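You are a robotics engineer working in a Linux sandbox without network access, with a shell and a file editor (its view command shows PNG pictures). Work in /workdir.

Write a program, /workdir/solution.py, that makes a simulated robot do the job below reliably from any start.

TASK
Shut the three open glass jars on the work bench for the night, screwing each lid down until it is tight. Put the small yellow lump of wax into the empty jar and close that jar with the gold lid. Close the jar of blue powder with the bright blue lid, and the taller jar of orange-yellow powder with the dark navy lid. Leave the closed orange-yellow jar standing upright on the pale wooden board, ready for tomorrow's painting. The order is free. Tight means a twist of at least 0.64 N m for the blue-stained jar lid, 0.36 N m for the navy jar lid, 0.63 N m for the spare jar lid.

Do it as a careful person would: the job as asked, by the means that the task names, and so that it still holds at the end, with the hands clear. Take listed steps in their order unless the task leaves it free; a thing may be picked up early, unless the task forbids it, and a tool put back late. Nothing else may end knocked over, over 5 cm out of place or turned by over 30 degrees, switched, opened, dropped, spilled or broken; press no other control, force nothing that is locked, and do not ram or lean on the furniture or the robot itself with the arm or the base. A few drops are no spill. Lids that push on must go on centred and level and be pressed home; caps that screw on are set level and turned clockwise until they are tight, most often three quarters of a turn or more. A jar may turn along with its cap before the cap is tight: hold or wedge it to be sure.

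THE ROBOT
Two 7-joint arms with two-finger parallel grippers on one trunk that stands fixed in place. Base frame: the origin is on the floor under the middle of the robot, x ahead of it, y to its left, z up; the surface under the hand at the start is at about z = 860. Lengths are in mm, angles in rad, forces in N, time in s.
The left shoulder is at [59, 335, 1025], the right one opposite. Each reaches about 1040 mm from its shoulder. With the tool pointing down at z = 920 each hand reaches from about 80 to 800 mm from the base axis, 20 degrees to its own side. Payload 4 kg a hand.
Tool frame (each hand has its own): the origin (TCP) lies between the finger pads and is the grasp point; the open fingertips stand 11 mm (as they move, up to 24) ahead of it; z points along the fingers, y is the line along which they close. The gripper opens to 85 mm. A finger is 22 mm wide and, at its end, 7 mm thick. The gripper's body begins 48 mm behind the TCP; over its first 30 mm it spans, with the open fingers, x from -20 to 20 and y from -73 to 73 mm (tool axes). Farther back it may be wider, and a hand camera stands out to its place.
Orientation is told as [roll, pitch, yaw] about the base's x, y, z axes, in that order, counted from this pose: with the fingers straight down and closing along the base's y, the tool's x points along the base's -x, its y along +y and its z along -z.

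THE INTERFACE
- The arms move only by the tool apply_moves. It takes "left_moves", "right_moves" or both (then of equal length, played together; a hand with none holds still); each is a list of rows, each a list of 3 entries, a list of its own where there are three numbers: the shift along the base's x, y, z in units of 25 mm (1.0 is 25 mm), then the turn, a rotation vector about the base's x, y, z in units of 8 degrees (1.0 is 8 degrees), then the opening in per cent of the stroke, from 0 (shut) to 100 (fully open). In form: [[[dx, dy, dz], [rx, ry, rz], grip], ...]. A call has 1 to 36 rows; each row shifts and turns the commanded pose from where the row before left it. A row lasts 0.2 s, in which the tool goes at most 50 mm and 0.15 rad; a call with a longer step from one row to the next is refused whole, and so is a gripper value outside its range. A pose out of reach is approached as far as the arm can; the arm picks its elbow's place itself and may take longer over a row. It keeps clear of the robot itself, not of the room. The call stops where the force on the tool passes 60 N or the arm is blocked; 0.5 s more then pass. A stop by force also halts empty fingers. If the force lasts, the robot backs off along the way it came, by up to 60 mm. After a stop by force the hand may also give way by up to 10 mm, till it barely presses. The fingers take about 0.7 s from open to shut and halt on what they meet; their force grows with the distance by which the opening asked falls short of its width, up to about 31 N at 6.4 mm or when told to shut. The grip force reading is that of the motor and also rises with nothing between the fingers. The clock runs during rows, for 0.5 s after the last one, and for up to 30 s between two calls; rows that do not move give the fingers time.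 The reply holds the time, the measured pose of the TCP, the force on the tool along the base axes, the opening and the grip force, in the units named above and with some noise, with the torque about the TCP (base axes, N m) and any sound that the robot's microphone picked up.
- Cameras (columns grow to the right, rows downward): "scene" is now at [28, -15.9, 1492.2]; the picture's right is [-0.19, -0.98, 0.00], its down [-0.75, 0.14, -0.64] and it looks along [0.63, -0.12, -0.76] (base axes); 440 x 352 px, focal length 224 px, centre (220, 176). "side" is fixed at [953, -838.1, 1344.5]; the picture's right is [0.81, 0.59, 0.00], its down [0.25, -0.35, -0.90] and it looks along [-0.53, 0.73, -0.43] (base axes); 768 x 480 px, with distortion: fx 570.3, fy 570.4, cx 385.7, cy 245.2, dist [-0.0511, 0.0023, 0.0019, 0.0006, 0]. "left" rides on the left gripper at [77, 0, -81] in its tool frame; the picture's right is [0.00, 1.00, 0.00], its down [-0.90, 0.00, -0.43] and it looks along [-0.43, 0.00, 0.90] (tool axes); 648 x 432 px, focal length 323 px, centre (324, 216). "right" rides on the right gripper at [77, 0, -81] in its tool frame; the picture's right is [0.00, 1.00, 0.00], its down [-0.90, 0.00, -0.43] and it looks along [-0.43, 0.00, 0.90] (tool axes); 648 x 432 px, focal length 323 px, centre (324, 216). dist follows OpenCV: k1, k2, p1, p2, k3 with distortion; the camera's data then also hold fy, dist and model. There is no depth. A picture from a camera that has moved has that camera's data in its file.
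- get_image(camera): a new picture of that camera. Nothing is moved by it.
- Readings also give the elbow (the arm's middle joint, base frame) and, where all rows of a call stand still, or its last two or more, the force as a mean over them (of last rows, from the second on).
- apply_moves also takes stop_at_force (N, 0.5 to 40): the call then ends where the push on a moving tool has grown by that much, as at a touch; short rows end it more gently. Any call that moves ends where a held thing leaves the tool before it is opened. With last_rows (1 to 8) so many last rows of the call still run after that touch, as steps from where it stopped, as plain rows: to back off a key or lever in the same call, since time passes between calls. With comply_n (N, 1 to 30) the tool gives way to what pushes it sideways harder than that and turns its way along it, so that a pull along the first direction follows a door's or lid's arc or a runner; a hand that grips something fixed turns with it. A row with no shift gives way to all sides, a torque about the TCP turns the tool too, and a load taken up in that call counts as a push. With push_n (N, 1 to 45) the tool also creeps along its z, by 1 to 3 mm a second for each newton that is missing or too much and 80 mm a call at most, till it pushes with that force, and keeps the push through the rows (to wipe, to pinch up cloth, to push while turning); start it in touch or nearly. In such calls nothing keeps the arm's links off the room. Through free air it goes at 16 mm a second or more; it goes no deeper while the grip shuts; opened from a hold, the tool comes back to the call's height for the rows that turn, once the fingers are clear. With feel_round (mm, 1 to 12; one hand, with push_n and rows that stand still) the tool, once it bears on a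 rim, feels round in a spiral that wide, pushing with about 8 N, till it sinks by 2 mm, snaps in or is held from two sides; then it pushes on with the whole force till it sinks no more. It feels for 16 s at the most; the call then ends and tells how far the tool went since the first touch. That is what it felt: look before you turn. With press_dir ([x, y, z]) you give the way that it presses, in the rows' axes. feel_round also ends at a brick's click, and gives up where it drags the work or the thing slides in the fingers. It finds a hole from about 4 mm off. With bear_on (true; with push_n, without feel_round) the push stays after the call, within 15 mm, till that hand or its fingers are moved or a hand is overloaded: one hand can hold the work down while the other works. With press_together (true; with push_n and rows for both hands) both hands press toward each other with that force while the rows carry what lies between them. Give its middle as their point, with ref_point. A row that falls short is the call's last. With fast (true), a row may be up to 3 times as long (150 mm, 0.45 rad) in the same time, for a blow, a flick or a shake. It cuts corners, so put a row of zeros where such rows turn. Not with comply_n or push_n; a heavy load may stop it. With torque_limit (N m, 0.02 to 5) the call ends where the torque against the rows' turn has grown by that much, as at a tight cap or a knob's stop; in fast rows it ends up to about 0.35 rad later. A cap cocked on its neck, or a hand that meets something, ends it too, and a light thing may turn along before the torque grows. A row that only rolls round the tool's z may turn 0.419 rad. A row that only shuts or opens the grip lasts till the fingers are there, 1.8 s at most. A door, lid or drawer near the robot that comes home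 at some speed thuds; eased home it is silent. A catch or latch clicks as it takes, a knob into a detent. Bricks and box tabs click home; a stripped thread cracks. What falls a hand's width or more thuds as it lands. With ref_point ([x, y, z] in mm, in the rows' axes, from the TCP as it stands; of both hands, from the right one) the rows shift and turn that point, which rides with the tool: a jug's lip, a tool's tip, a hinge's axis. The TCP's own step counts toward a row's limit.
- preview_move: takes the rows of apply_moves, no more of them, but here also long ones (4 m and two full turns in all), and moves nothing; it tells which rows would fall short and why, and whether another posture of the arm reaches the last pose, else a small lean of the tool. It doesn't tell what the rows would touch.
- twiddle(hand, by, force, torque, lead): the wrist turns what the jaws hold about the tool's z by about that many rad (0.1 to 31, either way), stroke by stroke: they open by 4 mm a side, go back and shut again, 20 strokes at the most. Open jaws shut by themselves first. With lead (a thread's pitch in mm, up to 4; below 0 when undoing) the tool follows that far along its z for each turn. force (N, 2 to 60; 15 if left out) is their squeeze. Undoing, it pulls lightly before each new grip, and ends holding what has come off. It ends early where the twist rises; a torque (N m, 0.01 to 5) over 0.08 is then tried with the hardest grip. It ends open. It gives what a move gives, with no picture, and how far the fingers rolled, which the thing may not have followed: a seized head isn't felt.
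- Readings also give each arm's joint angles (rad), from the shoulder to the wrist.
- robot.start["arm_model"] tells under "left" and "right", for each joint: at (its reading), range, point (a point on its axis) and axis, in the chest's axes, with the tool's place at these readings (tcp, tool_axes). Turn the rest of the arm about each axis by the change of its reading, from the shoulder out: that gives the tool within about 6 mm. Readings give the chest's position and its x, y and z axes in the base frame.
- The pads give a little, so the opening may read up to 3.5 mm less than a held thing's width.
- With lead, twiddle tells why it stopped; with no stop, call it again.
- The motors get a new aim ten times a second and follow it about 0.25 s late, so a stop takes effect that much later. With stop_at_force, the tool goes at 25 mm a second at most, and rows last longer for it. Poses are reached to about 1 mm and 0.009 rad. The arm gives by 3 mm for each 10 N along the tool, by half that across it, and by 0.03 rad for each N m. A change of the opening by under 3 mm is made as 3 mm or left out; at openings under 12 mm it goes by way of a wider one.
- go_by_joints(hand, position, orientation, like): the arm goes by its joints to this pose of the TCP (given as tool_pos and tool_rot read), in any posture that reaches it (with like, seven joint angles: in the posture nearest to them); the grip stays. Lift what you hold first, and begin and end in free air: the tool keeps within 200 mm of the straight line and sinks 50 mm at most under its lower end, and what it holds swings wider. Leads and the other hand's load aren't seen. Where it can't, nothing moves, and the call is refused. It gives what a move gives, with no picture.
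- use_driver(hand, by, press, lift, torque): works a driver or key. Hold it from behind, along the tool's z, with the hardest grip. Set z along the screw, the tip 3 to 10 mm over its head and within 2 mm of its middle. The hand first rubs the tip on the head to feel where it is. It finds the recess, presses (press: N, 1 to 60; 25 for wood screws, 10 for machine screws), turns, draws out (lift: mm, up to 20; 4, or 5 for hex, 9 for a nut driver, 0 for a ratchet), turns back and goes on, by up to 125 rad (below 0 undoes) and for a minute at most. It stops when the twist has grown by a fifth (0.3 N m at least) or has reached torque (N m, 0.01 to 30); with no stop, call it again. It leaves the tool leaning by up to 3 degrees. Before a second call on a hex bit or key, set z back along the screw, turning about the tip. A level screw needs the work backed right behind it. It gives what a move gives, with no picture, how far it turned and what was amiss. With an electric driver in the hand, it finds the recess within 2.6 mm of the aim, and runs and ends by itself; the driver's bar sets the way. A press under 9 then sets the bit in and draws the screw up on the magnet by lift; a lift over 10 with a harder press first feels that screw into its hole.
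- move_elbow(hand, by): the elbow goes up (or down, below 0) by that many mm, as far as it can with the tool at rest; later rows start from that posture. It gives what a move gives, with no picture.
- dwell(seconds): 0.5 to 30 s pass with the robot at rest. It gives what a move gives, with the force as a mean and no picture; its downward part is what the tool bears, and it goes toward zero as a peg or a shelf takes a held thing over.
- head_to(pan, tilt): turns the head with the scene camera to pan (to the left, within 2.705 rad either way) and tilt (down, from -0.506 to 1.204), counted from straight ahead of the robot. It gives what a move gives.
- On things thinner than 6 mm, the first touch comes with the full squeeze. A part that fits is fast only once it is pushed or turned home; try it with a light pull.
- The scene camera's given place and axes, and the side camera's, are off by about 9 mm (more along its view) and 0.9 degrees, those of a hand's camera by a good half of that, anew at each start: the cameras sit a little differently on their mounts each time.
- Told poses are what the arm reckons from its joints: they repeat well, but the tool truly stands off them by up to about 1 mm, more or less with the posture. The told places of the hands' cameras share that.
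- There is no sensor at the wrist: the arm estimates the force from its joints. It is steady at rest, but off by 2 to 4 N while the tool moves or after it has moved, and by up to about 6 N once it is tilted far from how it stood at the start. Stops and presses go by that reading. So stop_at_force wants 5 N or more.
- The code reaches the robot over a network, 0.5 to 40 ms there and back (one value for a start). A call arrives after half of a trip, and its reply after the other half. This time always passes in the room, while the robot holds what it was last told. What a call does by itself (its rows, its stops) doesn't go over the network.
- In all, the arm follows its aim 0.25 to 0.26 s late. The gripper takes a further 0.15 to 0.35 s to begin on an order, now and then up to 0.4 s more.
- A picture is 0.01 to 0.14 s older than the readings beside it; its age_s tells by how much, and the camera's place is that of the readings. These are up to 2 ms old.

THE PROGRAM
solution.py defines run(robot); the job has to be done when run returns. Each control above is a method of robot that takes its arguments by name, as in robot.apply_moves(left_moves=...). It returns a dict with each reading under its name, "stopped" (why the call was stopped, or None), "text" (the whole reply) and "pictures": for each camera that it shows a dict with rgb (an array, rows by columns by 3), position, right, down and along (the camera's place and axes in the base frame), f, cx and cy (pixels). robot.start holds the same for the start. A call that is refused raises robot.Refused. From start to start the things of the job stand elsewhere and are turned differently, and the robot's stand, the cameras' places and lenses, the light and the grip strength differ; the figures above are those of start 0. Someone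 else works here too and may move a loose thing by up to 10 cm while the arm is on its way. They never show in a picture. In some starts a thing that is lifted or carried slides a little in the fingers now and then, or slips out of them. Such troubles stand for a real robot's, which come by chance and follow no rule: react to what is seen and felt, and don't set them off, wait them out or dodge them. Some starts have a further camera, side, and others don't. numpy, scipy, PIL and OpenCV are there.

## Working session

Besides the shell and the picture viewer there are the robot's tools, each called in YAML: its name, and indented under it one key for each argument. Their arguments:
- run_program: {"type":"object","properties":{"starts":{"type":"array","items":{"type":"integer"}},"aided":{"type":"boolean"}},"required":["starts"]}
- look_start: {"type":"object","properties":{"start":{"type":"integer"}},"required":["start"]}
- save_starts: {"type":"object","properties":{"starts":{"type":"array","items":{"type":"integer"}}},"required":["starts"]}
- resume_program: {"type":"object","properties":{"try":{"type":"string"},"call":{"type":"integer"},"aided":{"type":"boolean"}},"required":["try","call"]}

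Start 0 reads:
time: 0.0
left_tool_pos: [383.6, 253.6, 1166.3]
left_tool_rot: [0.003, 0.0, 0.002]
left_wrist_force: [0.0, 0.0, 0.0]
left_torque: [0.0, 0.0, 0.0]
left_finger_gap: 85.1
left_grip_force: 0.0
left_joint angles: [-0.096, 0.059, -0.353, 1.415, 0.024, 1.669, 2.885]
left_elbow: [82.1, 338.0, 1445.0]
right_tool_pos: [367.0, -83.9, 1185.3]
right_tool_rot: [0.0, -0.002, -0.002]
right_wrist_force: [0.0, 0.0, 0.0]
right_torque: [0.0, 0.0, 0.0]
right_finger_gap: 85.1
right_grip_force: 0.1
right_joint angles: [0.611, 0.204, -0.086, 1.183, 0.019, 1.754, 2.449]
right_elbow: [132.0, -286.1, 1437.0]
chest position: [0.0, -0.1, 1024.8]
chest axes: [[1.0, -0.0002, 0.0], [0.0002, 1.0, 0.0], [0.0, 0.0, 1.0]]
head pan, tilt: [-0.187, 0.871]
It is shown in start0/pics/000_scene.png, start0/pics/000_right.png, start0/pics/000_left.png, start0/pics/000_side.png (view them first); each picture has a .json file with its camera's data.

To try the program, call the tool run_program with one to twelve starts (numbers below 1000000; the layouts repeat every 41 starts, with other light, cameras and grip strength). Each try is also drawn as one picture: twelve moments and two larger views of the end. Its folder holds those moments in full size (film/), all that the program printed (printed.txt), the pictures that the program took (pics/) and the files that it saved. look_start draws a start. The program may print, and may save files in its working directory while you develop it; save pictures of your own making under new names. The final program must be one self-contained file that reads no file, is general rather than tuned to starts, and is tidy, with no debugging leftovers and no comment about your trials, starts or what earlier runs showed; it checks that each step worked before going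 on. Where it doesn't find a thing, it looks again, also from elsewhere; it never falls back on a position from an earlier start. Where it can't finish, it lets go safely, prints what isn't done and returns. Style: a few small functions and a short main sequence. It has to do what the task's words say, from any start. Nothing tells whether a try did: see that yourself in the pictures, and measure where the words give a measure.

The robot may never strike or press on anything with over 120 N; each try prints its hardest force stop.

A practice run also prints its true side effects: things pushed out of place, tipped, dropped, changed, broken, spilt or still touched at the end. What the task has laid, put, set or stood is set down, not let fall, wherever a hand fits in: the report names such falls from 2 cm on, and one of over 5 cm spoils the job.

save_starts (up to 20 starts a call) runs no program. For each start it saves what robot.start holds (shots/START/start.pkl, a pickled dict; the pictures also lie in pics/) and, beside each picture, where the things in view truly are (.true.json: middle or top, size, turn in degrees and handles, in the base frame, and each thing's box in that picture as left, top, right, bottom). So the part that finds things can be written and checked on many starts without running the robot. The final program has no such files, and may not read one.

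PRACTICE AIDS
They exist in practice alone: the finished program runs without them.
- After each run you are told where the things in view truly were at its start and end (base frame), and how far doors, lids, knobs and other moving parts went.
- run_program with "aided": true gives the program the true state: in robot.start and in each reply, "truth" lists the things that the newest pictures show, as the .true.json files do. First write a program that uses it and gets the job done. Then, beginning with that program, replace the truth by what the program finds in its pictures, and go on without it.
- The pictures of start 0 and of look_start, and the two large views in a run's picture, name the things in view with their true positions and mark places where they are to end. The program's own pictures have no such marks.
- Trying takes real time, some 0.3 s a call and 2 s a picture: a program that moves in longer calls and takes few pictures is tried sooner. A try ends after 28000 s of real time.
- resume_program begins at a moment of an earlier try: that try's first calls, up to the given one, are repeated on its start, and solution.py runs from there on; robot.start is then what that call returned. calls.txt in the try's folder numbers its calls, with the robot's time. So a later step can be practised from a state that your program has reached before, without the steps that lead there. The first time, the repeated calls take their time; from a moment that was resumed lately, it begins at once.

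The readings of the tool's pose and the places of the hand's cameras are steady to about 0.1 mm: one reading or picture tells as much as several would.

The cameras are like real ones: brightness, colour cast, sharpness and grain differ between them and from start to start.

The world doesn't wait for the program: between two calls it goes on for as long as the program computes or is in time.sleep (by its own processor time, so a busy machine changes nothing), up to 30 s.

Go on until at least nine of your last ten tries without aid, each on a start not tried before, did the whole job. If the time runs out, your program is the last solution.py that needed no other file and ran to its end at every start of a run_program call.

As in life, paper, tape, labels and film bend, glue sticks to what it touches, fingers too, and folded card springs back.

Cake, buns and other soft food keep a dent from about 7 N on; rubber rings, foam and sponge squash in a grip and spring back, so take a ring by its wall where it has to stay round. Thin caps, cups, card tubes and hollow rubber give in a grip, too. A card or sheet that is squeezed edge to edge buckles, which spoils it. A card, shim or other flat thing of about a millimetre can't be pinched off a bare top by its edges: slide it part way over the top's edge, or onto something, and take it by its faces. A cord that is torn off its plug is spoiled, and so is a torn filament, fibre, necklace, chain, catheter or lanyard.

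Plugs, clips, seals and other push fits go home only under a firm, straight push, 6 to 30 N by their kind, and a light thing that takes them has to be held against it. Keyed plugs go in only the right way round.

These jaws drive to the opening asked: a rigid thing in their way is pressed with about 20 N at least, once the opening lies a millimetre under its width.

```bash
cd /workdir; ls -laR . | head -50; for f in start0/pics/*.json; do echo $f; cat $f; echo; done; nproc; free -g; python3 -c "import cv2, scipy, numpy; print(cv2.__version__, scipy.__version__, numpy.__version__)"
```

```text
.:
total 16
drwxr-xr-x  4 agent agent 4096 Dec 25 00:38 .
drwxr-xr-x 22 root  root  4096 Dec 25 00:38 ..
drwxr-xr-x  2 agent agent 4096 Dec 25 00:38 pics
drwxr-xr-x  3 agent agent 4096 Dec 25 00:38 start0

./pics:
total 8
drwxr-xr-x 2 agent agent 4096 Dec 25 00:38 .
drwxr-xr-x 4 agent agent 4096 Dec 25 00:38 ..

./start0:
total 12
drwxr-xr-x 3 agent agent 4096 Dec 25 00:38 .
drwxr-xr-x 4 agent agent 4096 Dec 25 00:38 ..
drwxr-xr-x 2 agent agent 4096 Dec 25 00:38 pics

./start0/pics:
total 1568
drwxr-xr-x 2 agent agent   4096 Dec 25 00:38 .
drwxr-xr-x 3 agent agent   4096 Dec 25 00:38 ..
-rw-r--r-- 1 agent agent    191 Jan  1  1970 000_left.json
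-rw-r--r-- 1 agent agent 360092 Jan  1  1970 000_left.png
-rw-r--r-- 1 agent agent    194 Jan  1  1970 000_right.json
-rw-r--r-- 1 agent agent 369469 Jan  1  1970 000_right.png
-rw-r--r-- 1 agent agent    194 Jan  1  1970 000_scene.json
-rw-r--r-- 1 agent agent 269514 Jan  1  1970 000_scene.png
-rw-r--r-- 1 agent agent    272 Jan  1  1970 000_side.json
-rw-r--r-- 1 agent agent 575780 Jan  1  1970 000_side.png
start0/pics/000_left.json
{"position": [308.1, 253.2, 1248.4], "right": [-0.002, 1.0, 0.004], "down": [0.9023, 0.0001, 0.4311], "along": [0.4311, 0.0045, -0.9023], "f": 322.7, "cx": 324.0, "cy": 216.0, "age_s": 0.043}
start0/pics/000_right.json
{"position": [289.7, -83.8, 1266.0], "right": [0.0025, 1.0, 0.0008], "down": [0.9018, -0.0026, 0.4322], "along": [0.4322, -0.0003, -0.9018], "f": 322.7, "cx": 324.0, "cy": 216.0, "age_s": 0.031}
start0/pics/000_scene.json
{"position": [28.0, -15.9, 1492.2], "right": [-0.1861, -0.9825, 0.0], "down": [-0.7514, 0.1424, -0.6443], "along": [0.633, -0.1199, -0.7648], "f": 224.3, "cx": 220.0, "cy": 176.0, "age_s": 0.05}
start0/pics/000_side.json
{"position": [953.0, -838.1, 1344.5], "right": [0.8102, 0.5861, 0.0], "down": [0.2497, -0.3452, -0.9047], "along": [-0.5303, 0.733, -0.426], "f": 570.3, "cx": 385.7, "cy": 245.2, "fy": 570.4, "dist": [-0.0511, 0.0023, 0.0019, 0.0006, 0], "model": "radial", "age_s": 0.095}
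2
               total        used        free      shared  buff/cache   available
Mem:               3           0           3           0           0           3
Swap:              0           0           0
4.12.0 1.16.1 2.3.5
```

View /workdir/start0/pics/000_scene.png

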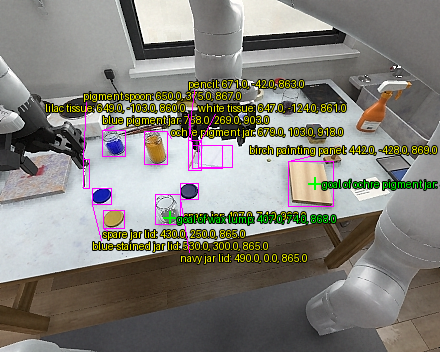

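View /workdir/start0/pics/000_right.png

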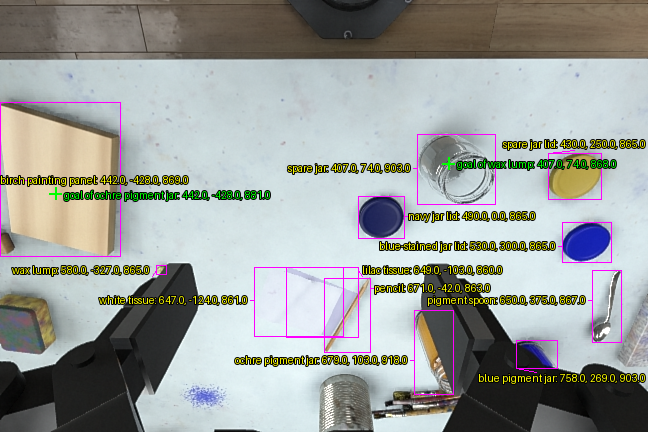

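View /workdir/start0/pics/000_left.png

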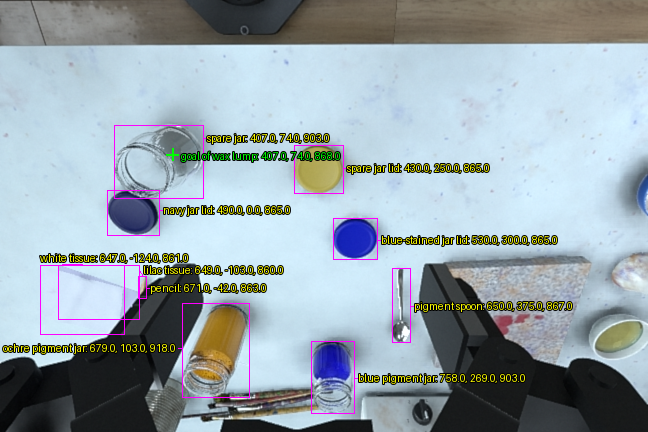

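View /workdir/start0/pics/000_side.png

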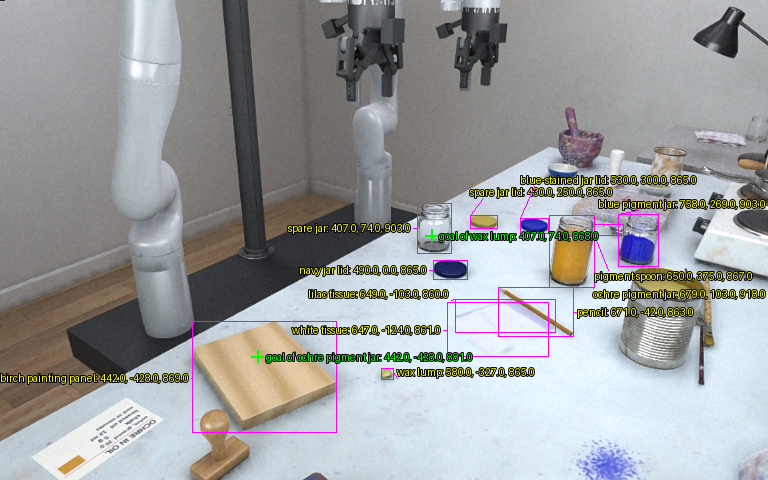

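save_starts:
  starts: [0,1,2,3,4,5,6,7,8,9,10,11,12,13,14,15,16,17,18,19]

```text
shots/0: start.pkl, pics/000_scene.true.json, pics/000_right.true.json, pics/000_left.true.json, pics/000_side.true.json
shots/1: start.pkl, pics/000_scene.true.json, pics/000_right.true.json, pics/000_left.true.json, pics/000_side.true.json
shots/2: start.pkl, pics/000_scene.true.json, pics/000_right.true.json, pics/000_left.true.json, pics/000_side.true.json
shots/3: start.pkl, pics/000_scene.true.json, pics/000_right.true.json, pics/000_left.true.json, pics/000_side.true.json
shots/4: start.pkl, pics/000_scene.true.json, pics/000_right.true.json, pics/000_left.true.json, pics/000_side.true.json
shots/5: start.pkl, pics/000_scene.true.json, pics/000_right.true.json, pics/000_left.true.json, pics/000_side.true.json
shots/6: start.pkl, pics/000_scene.true.json, pics/000_right.true.json, pics/000_left.true.json, pics/000_side.true.json
shots/7: start.pkl, pics/000_scene.true.json, pics/000_right.true.json, pics/000_left.true.json, pics/000_side.true.json
shots/8: start.pkl, pics/000_scene.true.json, pics/000_right.true.json, pics/000_left.true.json, pics/000_side.true.json
shots/9: start.pkl, pics/000_scene.true.json, pics/000_right.true.json, pics/000_left.true.json, pics/000_side.true.json
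shots/10: start.pkl, pics/000_scene.true.json, pics/000_right.true.json, pics/000_left.true.json, pics/000_side.true.json
shots/11: start.pkl, pics/000_scene.true.json, pics/000_right.true.json, pics/000_left.true.json, pics/000_side.true.json
shots/12: start.pkl, pics/000_scene.true.json, pics/000_right.true.json, pics/000_left.true.json, pics/000_side.true.json
shots/13: start.pkl, pics/000_scene.true.json, pics/000_right.true.json, pics/000_left.true.json, pics/000_side.true.json
shots/14: start.pkl, pics/000_scene.true.json, pics/000_right.true.json, pics/000_left.true.json, pics/000_side.true.json
shots/15: start.pkl, pics/000_scene.true.json, pics/000_right.true.json, pics/000_left.true.json, pics/000_side.true.json
shots/16: start.pkl, pics/000_scene.true.json, pics/000_right.true.json, pics/000_left.true.json, pics/000_side.true.json
shots/17: start.pkl, pics/000_scene.true.json, pics/000_right.true.json, pics/000_left.true.json, pics/000_side.true.json
shots/18: start.pkl, pics/000_scene.true.json, pics/000_right.true.json, pics/000_left.true.json, pics/000_side.true.json
shots/19: start.pkl, pics/000_scene.true.json, pics/000_right.true.json, pics/000_left.true.json, pics/000_side.true.json
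```

```bash
cd /workdir; ls -R shots/0; cat shots/0/pics/000_side.true.json; python3 -c "
import pickle
s=pickle.load(open('shots/0/start.pkl','rb'))
for k,v in s.items():
    if k=='pictures':
        for c,p in v.items(): print(c,{a:(b if a!='rgb' else b.shape) for a,b in p.items()})
    else: print(k,v)
"
```

```text
shots/0:
pics
start.pkl

shots/0/pics:
000_left.json
000_left.png
000_left.true.json
000_right.json
000_right.png
000_right.true.json
000_scene.json
000_scene.png
000_scene.true.json
000_side.json
000_side.png
000_side.true.json
{"time_s": 0.0, "things": [{"name": "wax lump", "centre": [580.0, -327.0, 865.0], "size": [18.0, 16.0, 10.0], "yaw": 104.0, "tilt": 0, "foot_top_z": [860.0, 870.0], "box": [381, 368, 393, 379]}, {"name": "spare jar", "centre": [407.0, 74.0, 903.0], "size": [67.0, 67.0, 86.0], "yaw": 94.0, "tilt": 0, "foot_top_z": [860.0, 946.0], "box": [417, 203, 451, 253]}, {"name": "blue pigment jar", "centre": [758.0, 269.0, 903.0], "size": [67.0, 67.0, 86.0], "yaw": -118.0, "tilt": 0, "foot_top_z": [860.0, 946.0], "box": [618, 214, 658, 266]}, {"name": "ochre pigment jar", "centre": [679.0, 103.0, 918.0], "size": [67.0, 67.0, 116.0], "yaw": 159.0, "tilt": 0, "foot_top_z": [860.0, 976.0], "box": [549, 215, 594, 287]}, {"name": "birch painting panel", "centre": [442.0, -428.0, 869.0], "size": [180.0, 130.0, 18.0], "yaw": 162.0, "tilt": 0, "foot_top_z": [860.0, 878.0], "box": [192, 321, 336, 432]}, {"name": "spare jar lid", "centre": [430.0, 250.0, 865.0], "size": [62.0, 61.0, 10.0], "yaw": -90.0, "tilt": 0, "foot_top_z": [860.0, 870.0], "box": [470, 215, 497, 228]}, {"name": "blue-stained jar lid", "centre": [530.0, 300.0, 865.0], "size": [62.0, 61.0, 10.0], "yaw": -90.0, "tilt": 0, "foot_top_z": [860.0, 870.0], "box": [520, 218, 548, 233]}, {"name":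 "navy jar lid", "centre": [490.0, 0.0, 865.0], "size": [64.0, 63.0, 10.0], "yaw": -90.0, "tilt": 0, "foot_top_z": [860.0, 870.0], "box": [433, 260, 467, 279]}, {"name": "white tissue", "centre": [647.0, -124.0, 861.0], "corners": [[716.0, -86.0, 862.0], [618.0, -50.0, 861.0], [577.0, -162.0, 860.0], [675.0, -198.0, 860.0]], "top_z": 863.0, "own_corners": [[618.0, -50.0, 861.0], [577.0, -162.0, 860.0], [675.0, -198.0, 860.0], [716.0, -86.0, 862.0]], "lies_open": 1.0, "box": [447, 302, 548, 356]}, {"name": "lilac tissue", "centre": [649.0, -103.0, 860.0], "corners": [[722.0, -71.0, 860.0], [627.0, -26.0, 860.0], [576.0, -135.0, 860.0], [671.0, -179.0, 860.0]], "top_z": 860.0, "own_corners": [[627.0, -26.0, 860.0], [576.0, -135.0, 860.0], [671.0, -179.0, 860.0], [722.0, -71.0, 860.0]], "lies_open": 1.0, "box": [455, 299, 555, 332]}, {"name": "pigment spoon", "centre": [650.0, 375.0, 867.0], "size": [140.0, 29.0, 14.0], "yaw": 5.0, "tilt": 0, "foot_top_z": [860.0, 874.0], "handles": [[631.0, 373.0, 867.0]], "box": [594, 224, 623, 235]}, {"name": "pencil", "centre": [671.0, -42.0, 863.0], "size": [172.0, 7.0, 6.0], "yaw": 157.0, "tilt": 0, "foot_top_z": [860.0, 866.0], "box": [498, 287, 573, 336]}]}stopped None
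text time: 0.0
left_tool_pos: [383.6, 253.6, 1166.3]
left_tool_rot: [0.003, 0.0, 0.002]
left_wrist_force: [0.0, 0.0, 0.0]
left_torque: [0.0, 0.0, 0.0]
left_finger_gap: 85.1
left_grip_force: 0.0
left_joint angles: [-0.096, 0.059, -0.353, 1.415, 0.024, 1.669, 2.885]
left_elbow: [82.1, 338.0, 1445.0]
right_tool_pos: [367.0, -83.9, 1185.3]
right_tool_rot: [0.0, -0.002, -0.002]
right_wrist_force: [0.0, 0.0, 0.0]
right_torque: [0.0, 0.0, 0.0]
right_finger_gap: 85.1
right_grip_force: 0.1
right_joint angles: [0.611, 0.204, -0.086, 1.183, 0.019, 1.754, 2.449]
right_elbow: [132.0, -286.1, 1437.0]
chest position: [0.0, -0.1, 1024.8]
chest axes: [[1.0, -0.0002, 0.0], [0.0002, 1.0, 0.0], [0.0, 0.0, 1.0]]
head pan, tilt: [-0.187, 0.871]
time 0.0
left_tool_pos [383.6, 253.6, 1166.3]
left_tool_rot [0.003, 0.0, 0.002]
left_wrist_force [0.0, 0.0, 0.0]
left_torque [0.0, 0.0, 0.0]
left_finger_gap 85.1
left_grip_force 0.0
left_joint angles [-0.096, 0.059, -0.353, 1.415, 0.024, 1.669, 2.885]
left_elbow [82.1, 338.0, 1445.0]
right_tool_pos [367.0, -83.9, 1185.3]
right_tool_rot [0.0, -0.002, -0.002]
right_wrist_force [0.0, 0.0, 0.0]
right_torque [0.0, 0.0, 0.0]
right_finger_gap 85.1
right_grip_force 0.1
right_joint angles [0.611, 0.204, -0.086, 1.183, 0.019, 1.754, 2.449]
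right_elbow [132.0, -286.1, 1437.0]
chest position [0.0, -0.1, 1024.8]
chest axes [[1.0, -0.0002, 0.0], [0.0002, 1.0, 0.0], [0.0, 0.0, 1.0]]
head pan, tilt [-0.187, 0.871]
scene {'position': array([  28. ,  -15.9, 1492.2]), 'right': array([-0.1861, -0.9825,  0.    ]), 'down': array([-0.7514,  0.1424, -0.6443]), 'along': array([ 0.633 , -0.1199, -0.7648]), 'f': 224.3, 'cx': 220.0, 'cy': 176.0, 'age_s': 0.05, 'rgb': (352, 440, 3)}
right {'position': array([ 289.7,  -83.8, 1266. ]), 'right': array([2.5e-03, 1.0e+00, 8.0e-04]), 'down': array([ 0.9018, -0.0026,  0.4322]), 'along': array([ 4.322e-01, -3.000e-04, -9.018e-01]), 'f': 322.7, 'cx': 324.0, 'cy': 216.0, 'age_s': 0.031, 'rgb': (432, 648, 3)}
left {'position': array([ 308.1,  253.2, 1248.4]), 'right': array([-0.002,  1.   ,  0.004]), 'down': array([9.023e-01, 1.000e-04, 4.311e-01]), 'along': array([ 0.4311,  0.0045, -0.9023]), 'f': 322.7, 'cx': 324.0, 'cy': 216.0, 'age_s': 0.043, 'rgb': (432, 648, 3)}
side {'position': array([ 953. , -838.1, 1344.5]), 'right': array([0.8102, 0.5861, 0.    ]), 'down': array([ 0.2497, -0.3452, -0.9047]), 'along': array([-0.5303,  0.733 , -0.426 ]), 'f': 570.3, 'cx': 385.7, 'cy': 245.2, 'fy': 570.4, 'dist': array([-0.0511,  0.0023,  0.0019,  0.0006,  0.    ]), 'model': 'radial', 'age_s': 0.095, 'rgb': (480, 768, 3)}
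arm_model {'left': {'at': [-0.09512, 0.06004, -0.35186, 1.41616, 0.02374, 1.66888, 2.88555], 'range': [[-3.05433, 3.05433], [-2.19911, 2.19911], [-3.05433, 3.05433], [0.03491, 2.53073], [-3.05433, 3.05433], [-2.04204, 2.04204], [-3.05433, 3.05433]], 'point': [[60.0, 330.0, -128.4], [59.5, 335.4, 0.0], [71.5, 342.9, 210.0], [82.4, 337.9, 420.1], [281.6, 279.6, 440.7], [383.6, 253.0, 451.1], [383.7, 253.3, 283.6]], 'axis': [[0.0, 0.0, -1.0], [-0.095, 0.9955, 0.0], [0.0598, 0.0057, 0.9982], [0.2532, 0.9672, -0.0207], [0.9632, -0.2501, 0.098], [0.251, 0.968, 0.003], [0.0008, 0.0028, -1.0]], 'slides': [False, False, False, False, False, False, False], 'tcp': [383.8, 253.7, 141.6], 'tool_axes': [[-1.0, -0.0022, -0.0008], [-0.0022, 1.0, 0.0028], [0.0008, 0.0028, -1.0]]}, 'right': {'at': [0.61017, 0.20403, -0.08604, 1.18264, 0.01937, 1.75406, 2.4487], 'range': [[-3.05433, 3.05433], [-2.19911, 2.19911], [-3.05433, 3.05433], [0.03491, 2.53073], [-3.05433, 3.05433], [-2.04204, 2.04204], [-3.05433, 3.05433]], 'point': [[60.0, -330.0, -128.4], [63.1, -334.4, 0.0], [101.7, -315.2, 206.0], [132.5, -285.9, 412.1], [286.3, -150.4, 450.5], [366.4, -83.9, 470.0], [366.7, -83.8, 302.5]], 'axis': [[0.0, 0.0, 1.0], [-0.573, 0.8196, 0.0], [-0.1661, -0.1161, -0.9793], [-0.6399, 0.7683, 0.0174], [-0.7574, -0.6266, -0.1837], [-0.6372, 0.7707, -0.0016], [-0.0021, 0.0004, 1.0]], 'slides': [False, False, False, False, False, False, False], 'tcp': [367.0, -83.8, 160.5], 'tool_axes': [[-1.0, 0.0021, -0.0021], [0.0021, 1.0, -0.0004], [0.0021, -0.0004, -1.0]]}}
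```

save_starts:
  starts: [20,21,22,23,24,25,26,27,28,29]

```text
shots/20: start.pkl, pics/000_scene.true.json, pics/000_right.true.json, pics/000_left.true.json, pics/000_side.true.json
shots/21: start.pkl, pics/000_scene.true.json, pics/000_right.true.json, pics/000_left.true.json, pics/000_side.true.json
shots/22: start.pkl, pics/000_scene.true.json, pics/000_right.true.json, pics/000_left.true.json, pics/000_side.true.json
shots/23: start.pkl, pics/000_scene.true.json, pics/000_right.true.json, pics/000_left.true.json, pics/000_side.true.json
shots/24: start.pkl, pics/000_scene.true.json, pics/000_right.true.json, pics/000_left.true.json, pics/000_side.true.json
shots/25: start.pkl, pics/000_scene.true.json, pics/000_right.true.json, pics/000_left.true.json, pics/000_side.true.json
shots/26: start.pkl, pics/000_scene.true.json, pics/000_right.true.json, pics/000_left.true.json, pics/000_side.true.json
shots/27: start.pkl, pics/000_scene.true.json, pics/000_right.true.json, pics/000_left.true.json, pics/000_side.true.json
shots/28: start.pkl, pics/000_scene.true.json, pics/000_right.true.json, pics/000_left.true.json, pics/000_side.true.json
shots/29: start.pkl, pics/000_scene.true.json, pics/000_right.true.json, pics/000_left.true.json, pics/000_side.true.json
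```

```bash
cd /workdir; cat > tab.py <<'E'
import json,glob,pickle,sys,os
for s in range(30):
    T={}
    for f in glob.glob(f'shots/{s}/pics/*.true.json'):
        for t in json.load(open(f))['things']: T[t['name']]=t
    st=pickle.load(open(f'shots/{s}/start.pkl','rb'))
    o=f"{s:2d} "
    for n,a in [('wax lump','wax'),('spare jar','Js'),('blue pigment jar','Jb'),('ochre pigment jar','Jo'),('spare jar lid','Ls'),('blue-stained jar lid','Lb'),('navy jar lid','Ln'),('birch painting panel','P')]:
        t=T.get(n)
        o+= f"{a}({t['centre'][0]:.0f},{t['centre'][1]:.0f}) " if t else f"{a}(?) "
    print(o)
    print('    ',[(T[n]['size'],T[n]['foot_top_z'][0]) for n in ['wax lump','spare jar','blue pigment jar','ochre pigment jar','spare jar lid','blue-stained jar lid','navy jar lid','birch painting panel'] if n in T].__repr__().replace('.0','').replace(' ',''), st['left_tool_pos'],st['right_tool_pos'],st['chest position'],len(st['pictures']), len(T))
E
python3 tab.py
```

```text
 0 wax(580,-327) Js(407,74) Jb(758,269) Jo(679,103) Ls(430,250) Lb(530,300) Ln(490,0) P(442,-428) 
     [([18,16,10],860),([67,67,86],860),([67,67,86],860),([67,67,116],860),([62,61,10],860),([62,61,10],860),([64,63,10],860),([180,130,18],860)] [383.6, 253.6, 1166.3] [367.0, -83.9, 1185.3] [0.0, -0.1, 1024.8] 4 12
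 1 wax(260,54) Js(558,211) Jb(905,222) Jo(539,94) Ls(330,250) Lb(430,300) Ln(390,0) P(749,-323) 
     [([18,16,10],860),([67,67,86],860),([67,67,86],860),([67,67,116],860),([62,61,10],860),([62,61,10],860),([64,63,10],860),([180,130,18],860)] [311.9, 210.5, 1225.4] [364.8, -92.0, 1137.1] [0.0, -0.0, 1025.0] 4 12
 2 wax(548,-134) Js(749,127) Jb(766,317) Jo(764,-170) Ls(480,300) Lb(580,350) Ln(540,50) P(545,-315) 
     [([18,16,10],860),([67,67,86],860),([67,67,86],860),([67,67,116],860),([62,61,10],860),([62,61,10],860),([64,63,10],860),([180,130,18],860)] [395.4, 235.5, 1169.7] [367.2, -81.0, 1137.1] [0.1, 0.1, 1024.8] 4 10
 3 wax(570,108) Js(390,285) Jb(719,137) Jo(685,246) Ls(480,300) Lb(580,350) Ln(540,50) P(811,-297) 
     [([18,16,10],860),([67,67,86],860),([67,67,86],860),([67,67,116],860),([62,61,10],860),([62,61,10],860),([64,63,10],860),([180,130,18],860)] [443.5, 442.8, 1136.8] [375.3, -25.7, 1235.8] [-0.0, -0.1, 1025.0] 4 12
 4 wax(310,-133) Js(634,169) Jb(793,387) Jo(870,-138) Ls(430,300) Lb(530,350) Ln(490,50) P(737,-256) 
     [([18,16,10],860),([67,67,86],860),([67,67,86],860),([67,67,116],860),([62,61,10],860),([62,61,10],860),([64,63,10],860),([180,130,18],860)] [404.2, 219.2, 1137.0] [359.1, -112.7, 1185.1] [0.0, 0.1, 1024.7] 4 12
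 5 wax(375,-183) Js(559,110) Jb(862,281) Jo(698,-94) Ls(280,300) Lb(380,350) Ln(340,50) P(518,-388) 
     [([18,16,10],860),([67,67,86],860),([67,67,86],860),([67,67,116],860),([62,61,10],860),([62,61,10],860),([64,63,10],860),([180,130,18],860)] [316.5, 203.1, 1198.6] [428.9, -165.4, 1137.2] [0.0, 0.1, 1024.8] 4 13
 6 wax(430,133) Js(445,201) Jb(882,265) Jo(703,-118) Ls(280,300) Lb(380,350) Ln(340,50) P(703,-308) 
     [([18,16,10],860),([67,67,86],860),([67,67,86],860),([67,67,116],860),([62,61,10],860),([62,61,10],860),([64,63,10],860),([180,130,18],860)] [294.1, 234.6, 1227.2] [370.0, -69.7, 1190.2] [-0.0, -0.0, 1024.8] 4 12
 7 wax(612,-225) Js(424,344) Jb(993,243) Jo(724,74) Ls(430,250) Lb(530,300) Ln(490,0) P(755,-299) 
     [([18,16,10],860),([67,67,86],860),([67,67,86],860),([67,67,116],860),([62,61,10],860),([62,61,10],860),([64,63,10],860),([180,130,18],860)] [292.8, 235.9, 1227.0] [372.6, -53.0, 1206.8] [0.0, -0.1, 1024.9] 4 10
 8 wax(465,83) Js(394,39) Jb(687,247) Jo(690,143) Ls(480,300) Lb(580,350) Ln(540,50) P(588,-253) 
     [([18,16,10],860),([67,67,86],860),([67,67,86],860),([67,67,116],860),([62,61,10],860),([62,61,10],860),([64,63,10],860),([180,130,18],860)] [426.3, 337.3, 1137.1] [362.6, -97.1, 1136.8] [-0.0, -0.1, 1024.8] 4 11
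 9 wax(458,-200) Js(336,206) Jb(682,241) Jo(892,-190) Ls(430,250) Lb(530,300) Ln(490,0) P(484,-400) 
     [([18,16,10],860),([67,67,86],860),([67,67,86],860),([67,67,116],860),([62,61,10],860),([62,61,10],860),([64,63,10],860),([180,130,18],860)] [338.0, 164.5, 1212.8] [435.8, -146.5, 1136.9] [-0.0, -0.0, 1024.8] 4 11
10 wax(511,-174) Js(771,64) Jb(775,231) Jo(894,-158) Ls(480,250) Lb(580,300) Ln(540,0) P(611,-333) 
     [([18,16,10],860),([67,67,86],860),([67,67,86],860),([67,67,116],860),([62,61,10],860),([62,61,10],860),([64,63,10],860),([180,130,18],860)] [325.8, 187.5, 1195.7] [360.3, -108.8, 1183.0] [-0.0, -0.0, 1024.5] 4 8
11 wax(434,-105) Js(504,137) Jb(751,324) Jo(612,206) Ls(430,300) Lb(530,350) Ln(490,50) P(522,-366) 
     [([18,16,10],860),([67,67,86],860),([67,67,86],860),([67,67,116],860),([62,61,10],860),([62,61,10],860),([64,63,10],860),([180,130,18],860)] [348.0, 300.8, 1180.0] [375.0, -32.7, 1137.1] [0.0, -0.2, 1025.0] 4 11
12 wax(499,-67) Js(374,329) Jb(702,256) Jo(709,110) Ls(480,300) Lb(580,350) Ln(540,50) P(749,-304) 
     [([18,16,10],860),([67,67,86],860),([67,67,86],860),([67,67,116],860),([62,61,10],860),([62,61,10],860),([64,63,10],860),([180,130,18],860)] [370.3, 272.5, 1137.4] [374.3, -36.3, 1231.7] [0.2, 0.0, 1024.7] 4 8
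13 wax(408,-344) Js(324,57) Jb(644,208) Jo(614,95) Ls(430,200) Lb(530,250) Ln(490,-50) P(862,-416) 
     [([18,16,10],860),([67,67,86],860),([67,67,86],860),([67,67,116],860),([62,61,10],860),([62,61,10],860),([64,63,10],860),([180,130,18],860)] [404.2, 220.0, 1137.3] [356.3, -120.3, 1166.4] [-0.1, -0.0, 1024.9] 4 13
14 wax(463,-342) Js(613,32) Jb(606,240) Jo(543,-242) Ls(380,200) Lb(480,250) Ln(440,-50) P(513,-490) 
     [([18,16,10],860),([67,67,86],860),([67,67,86],860),([67,67,116],860),([62,61,10],860),([62,61,10],860),([64,63,10],860),([180,130,18],860)] [440.8, 131.1, 1137.2] [425.4, -174.4, 1137.2] [0.0, 0.1, 1024.8] 4 14
15 wax(595,89) Js(462,97) Jb(659,288) Jo(784,-172) Ls(430,250) Lb(530,300) Ln(490,0) P(608,-281) 
     [([18,16,10],860),([67,67,86],860),([67,67,86],860),([67,67,116],860),([62,61,10],860),([62,61,10],860),([64,63,10],860),([180,130,18],860)] [380.3, 258.3, 1163.0] [357.2, -117.5, 1170.8] [0.1, -0.1, 1024.9] 4 12
16 wax(301,-3) Js(295,83) Jb(530,75) Jo(611,-300) Ls(380,200) Lb(480,250) Ln(440,-50) P(421,-303) 
     [([18,16,10],860),([67,67,86],860),([67,67,86],860),([67,67,116],860),([62,61,10],860),([62,61,10],860),([64,63,10],860),([180,130,18],860)] [348.0, 142.6, 1205.4] [425.1, -175.1, 1137.6] [-0.1, 0.1, 1024.9] 4 11
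17 wax(275,-236) Js(339,54) Jb(645,282) Jo(659,90) Ls(380,250) Lb(480,300) Ln(440,0) P(588,-383) 
     [([18,16,10],860),([67,67,86],860),([67,67,86],860),([67,67,116],860),([62,61,10],860),([62,61,10],860),([64,63,10],860),([180,130,18],860)] [405.4, 217.4, 1165.9] [364.1, -96.2, 1137.1] [-0.0, 0.1, 1024.9] 4 12
18 wax(539,-364) Js(407,101) Jb(721,135) Jo(804,-168) Ls(480,250) Lb(?) Ln(540,0) P(701,-351) 
     [([18,16,10],860),([67,67,86],860),([67,67,86],860),([67,67,116],860),([62,61,10],860),([64,63,10],860),([180,130,18],860)] [350.1, 138.3, 1219.3] [353.9, -125.8, 1194.4] [-0.0, -0.0, 1024.8] 4 7
19 wax(323,-188) Js(351,1) Jb(691,268) Jo(630,172) Ls(430,250) Lb(530,300) Ln(490,0) P(617,-306) 
     [([18,16,10],860),([67,67,86],860),([67,67,86],860),([67,67,116],860),([62,61,10],860),([62,61,10],860),([64,63,10],860),([180,130,18],860)] [411.3, 205.0, 1137.3] [433.3, -155.4, 1136.7] [-0.1, 0.0, 1025.0] 4 12
20 wax(434,-294) Js(675,77) Jb(774,162) Jo(703,-259) Ls(430,200) Lb(530,250) Ln(490,-50) P(527,-472) 
     [([18,16,10],860),([67,67,86],860),([67,67,86],860),([67,67,116],860),([62,61,10],860),([62,61,10],860),([64,63,10],860),([180,130,18],860)] [338.5, 163.7, 1174.6] [344.7, -150.2, 1210.1] [0.0, 0.0, 1024.9] 4 8
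21 wax(386,-265) Js(690,2) Jb(752,194) Jo(632,-295) Ls(430,200) Lb(530,250) Ln(490,-50) P(866,-343) 
     [([18,16,10],860),([67,67,86],860),([67,67,86],860),([67,67,116],860),([62,61,10],860),([62,61,10],860),([64,63,10],860),([180,130,18],860)] [362.9, 99.6, 1169.6] [396.1, -233.1, 1136.4] [0.2, -0.0, 1024.7] 4 12
22 wax(553,57) Js(315,252) Jb(668,189) Jo(740,-160) Ls(430,250) Lb(530,300) Ln(490,0) P(524,-365) 
     [([18,16,10],860),([67,67,86],860),([67,67,86],860),([67,67,116],860),([62,61,10],860),([62,61,10],860),([64,63,10],860),([180,130,18],860)] [322.9, 192.1, 1220.0] [455.7, -61.8, 1137.2] [0.2, 0.0, 1024.7] 4 12
23 wax(377,-194) Js(464,144) Jb(664,101) Jo(744,-28) Ls(430,250) Lb(530,300) Ln(490,0) P(658,-329) 
     [([18,16,10],860),([67,67,86],860),([67,67,86],860),([67,67,116],860),([62,61,10],860),([62,61,10],860),([64,63,10],860),([180,130,18],860)] [344.8, 149.6, 1169.3] [360.8, -104.3, 1188.4] [0.0, -0.0, 1024.9] 4 10
24 wax(333,-241) Js(592,118) Jb(686,225) Jo(760,-215) Ls(430,250) Lb(530,300) Ln(490,0) P(586,-390) 
     [([18,16,10],860),([67,67,86],860),([67,67,86],860),([67,67,116],860),([62,61,10],860),([62,61,10],860),([64,63,10],860),([180,130,18],860)] [351.7, 133.1, 1158.5] [344.8, -150.6, 1168.7] [-0.0, 0.1, 1024.8] 4 10
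25 wax(517,-72) Js(710,146) Jb(575,237) Jo(599,-147) Ls(430,300) Lb(530,350) Ln(490,50) P(436,-371) 
     [([18,16,10],860),([67,67,86],860),([67,67,86],860),([67,67,116],860),([62,61,10],860),([62,61,10],860),([64,63,10],860),([180,130,18],860)] [339.4, 163.2, 1168.6] [443.2, -122.2, 1137.4] [0.2, -0.1, 1024.9] 4 11
26 wax(323,-2) Js(428,133) Jb(635,259) Jo(867,-144) Ls(430,250) Lb(530,300) Ln(490,0) P(721,-384) 
     [([18,16,10],860),([67,67,86],860),([67,67,86],860),([67,67,116],860),([62,61,10],860),([62,61,10],860),([64,63,10],860),([180,130,18],860)] [330.9, 178.6, 1207.3] [352.2, -131.4, 1192.1] [0.1, -0.2, 1024.7] 4 10
27 wax(513,-185) Js(457,167) Jb(831,386) Jo(731,211) Ls(480,300) Lb(580,350) Ln(540,50) P(825,-236) 
     [([18,16,10],860),([67,67,86],860),([67,67,86],860),([67,67,116],860),([62,61,10],860),([62,61,10],860),([64,63,10],860),([180,130,18],860)] [347.2, 302.5, 1177.5] [374.2, -40.0, 1234.4] [-0.0, 0.1, 1024.8] 4 8
28 wax(492,-55) Js(727,255) Jb(767,134) Jo(801,-254) Ls(480,250) Lb(580,300) Ln(540,0) P(550,-337) 
     [([18,16,10],860),([67,67,86],860),([67,67,86],860),([67,67,116],860),([62,61,10],860),([62,61,10],860),([64,63,10],860),([180,130,18],860)] [315.4, 205.0, 1204.1] [367.1, -83.3, 1137.0] [-0.0, 0.0, 1024.8] 4 10
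29 wax(257,-266) Js(482,128) Jb(626,244) Jo(627,29) Ls(380,200) Lb(480,250) Ln(440,-50) P(402,-395) 
     [([18,16,10],860),([67,67,86],860),([67,67,86],860),([67,67,116],860),([62,61,10],860),([62,61,10],860),([64,63,10],860),([180,130,18],860)] [407.8, 212.6, 1170.3] [368.5, -75.7, 1137.0] [-0.0, -0.1, 1024.9] 4 12
```

```bash
cd /workdir; cat > mont.py <<'E'
import sys,cv2,numpy as np
def mont(files,cols,out,scale=1.0,labels=None):
    ims=[cv2.imread(f) if isinstance(f,str) else f for f in files]
    h=max(i.shape[0] for i in ims); w=max(i.shape[1] for i in ims)
    rows=(len(ims)+cols-1)//cols
    M=np.zeros((rows*h,cols*w,3),np.uint8)
    for k,i in enumerate(ims):
        i=i.copy()
        if labels: cv2.putText(i,str(labels[k]),(4,18),0,0.6,(0,0,255),2)
        M[k//cols*h:k//cols*h+i.shape[0],k%cols*w:k%cols*w+i.shape[1]]=i
    if scale!=1: M=cv2.resize(M,None,fx=scale,fy=scale,interpolation=cv2.INTER_AREA if scale<1 else cv2.INTER_CUBIC)
    cv2.imwrite(out,M)
if __name__=='__main__':
    mont(sys.argv[4:],int(sys.argv[2]),sys.argv[1],float(sys.argv[3]),[f.split('/')[-1][:-4] if len(set(x.split('/')[-1] for x in sys.argv[4:]))>1 else f.split('/')[-3] for f in sys.argv[4:]])
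E
mkdir -p v; python3 mont.py v/a.png 4 1 $(for s in 1 2 3 4 5 6 7 8 9 10 11 12; do echo shots/$s/pics/000_scene.png; done); python3 mont.py v/b.png 2 1 $(for s in 1 4 7 9 13 21; do echo shots/$s/pics/000_side.png; done)
```

```text
(no output)
```

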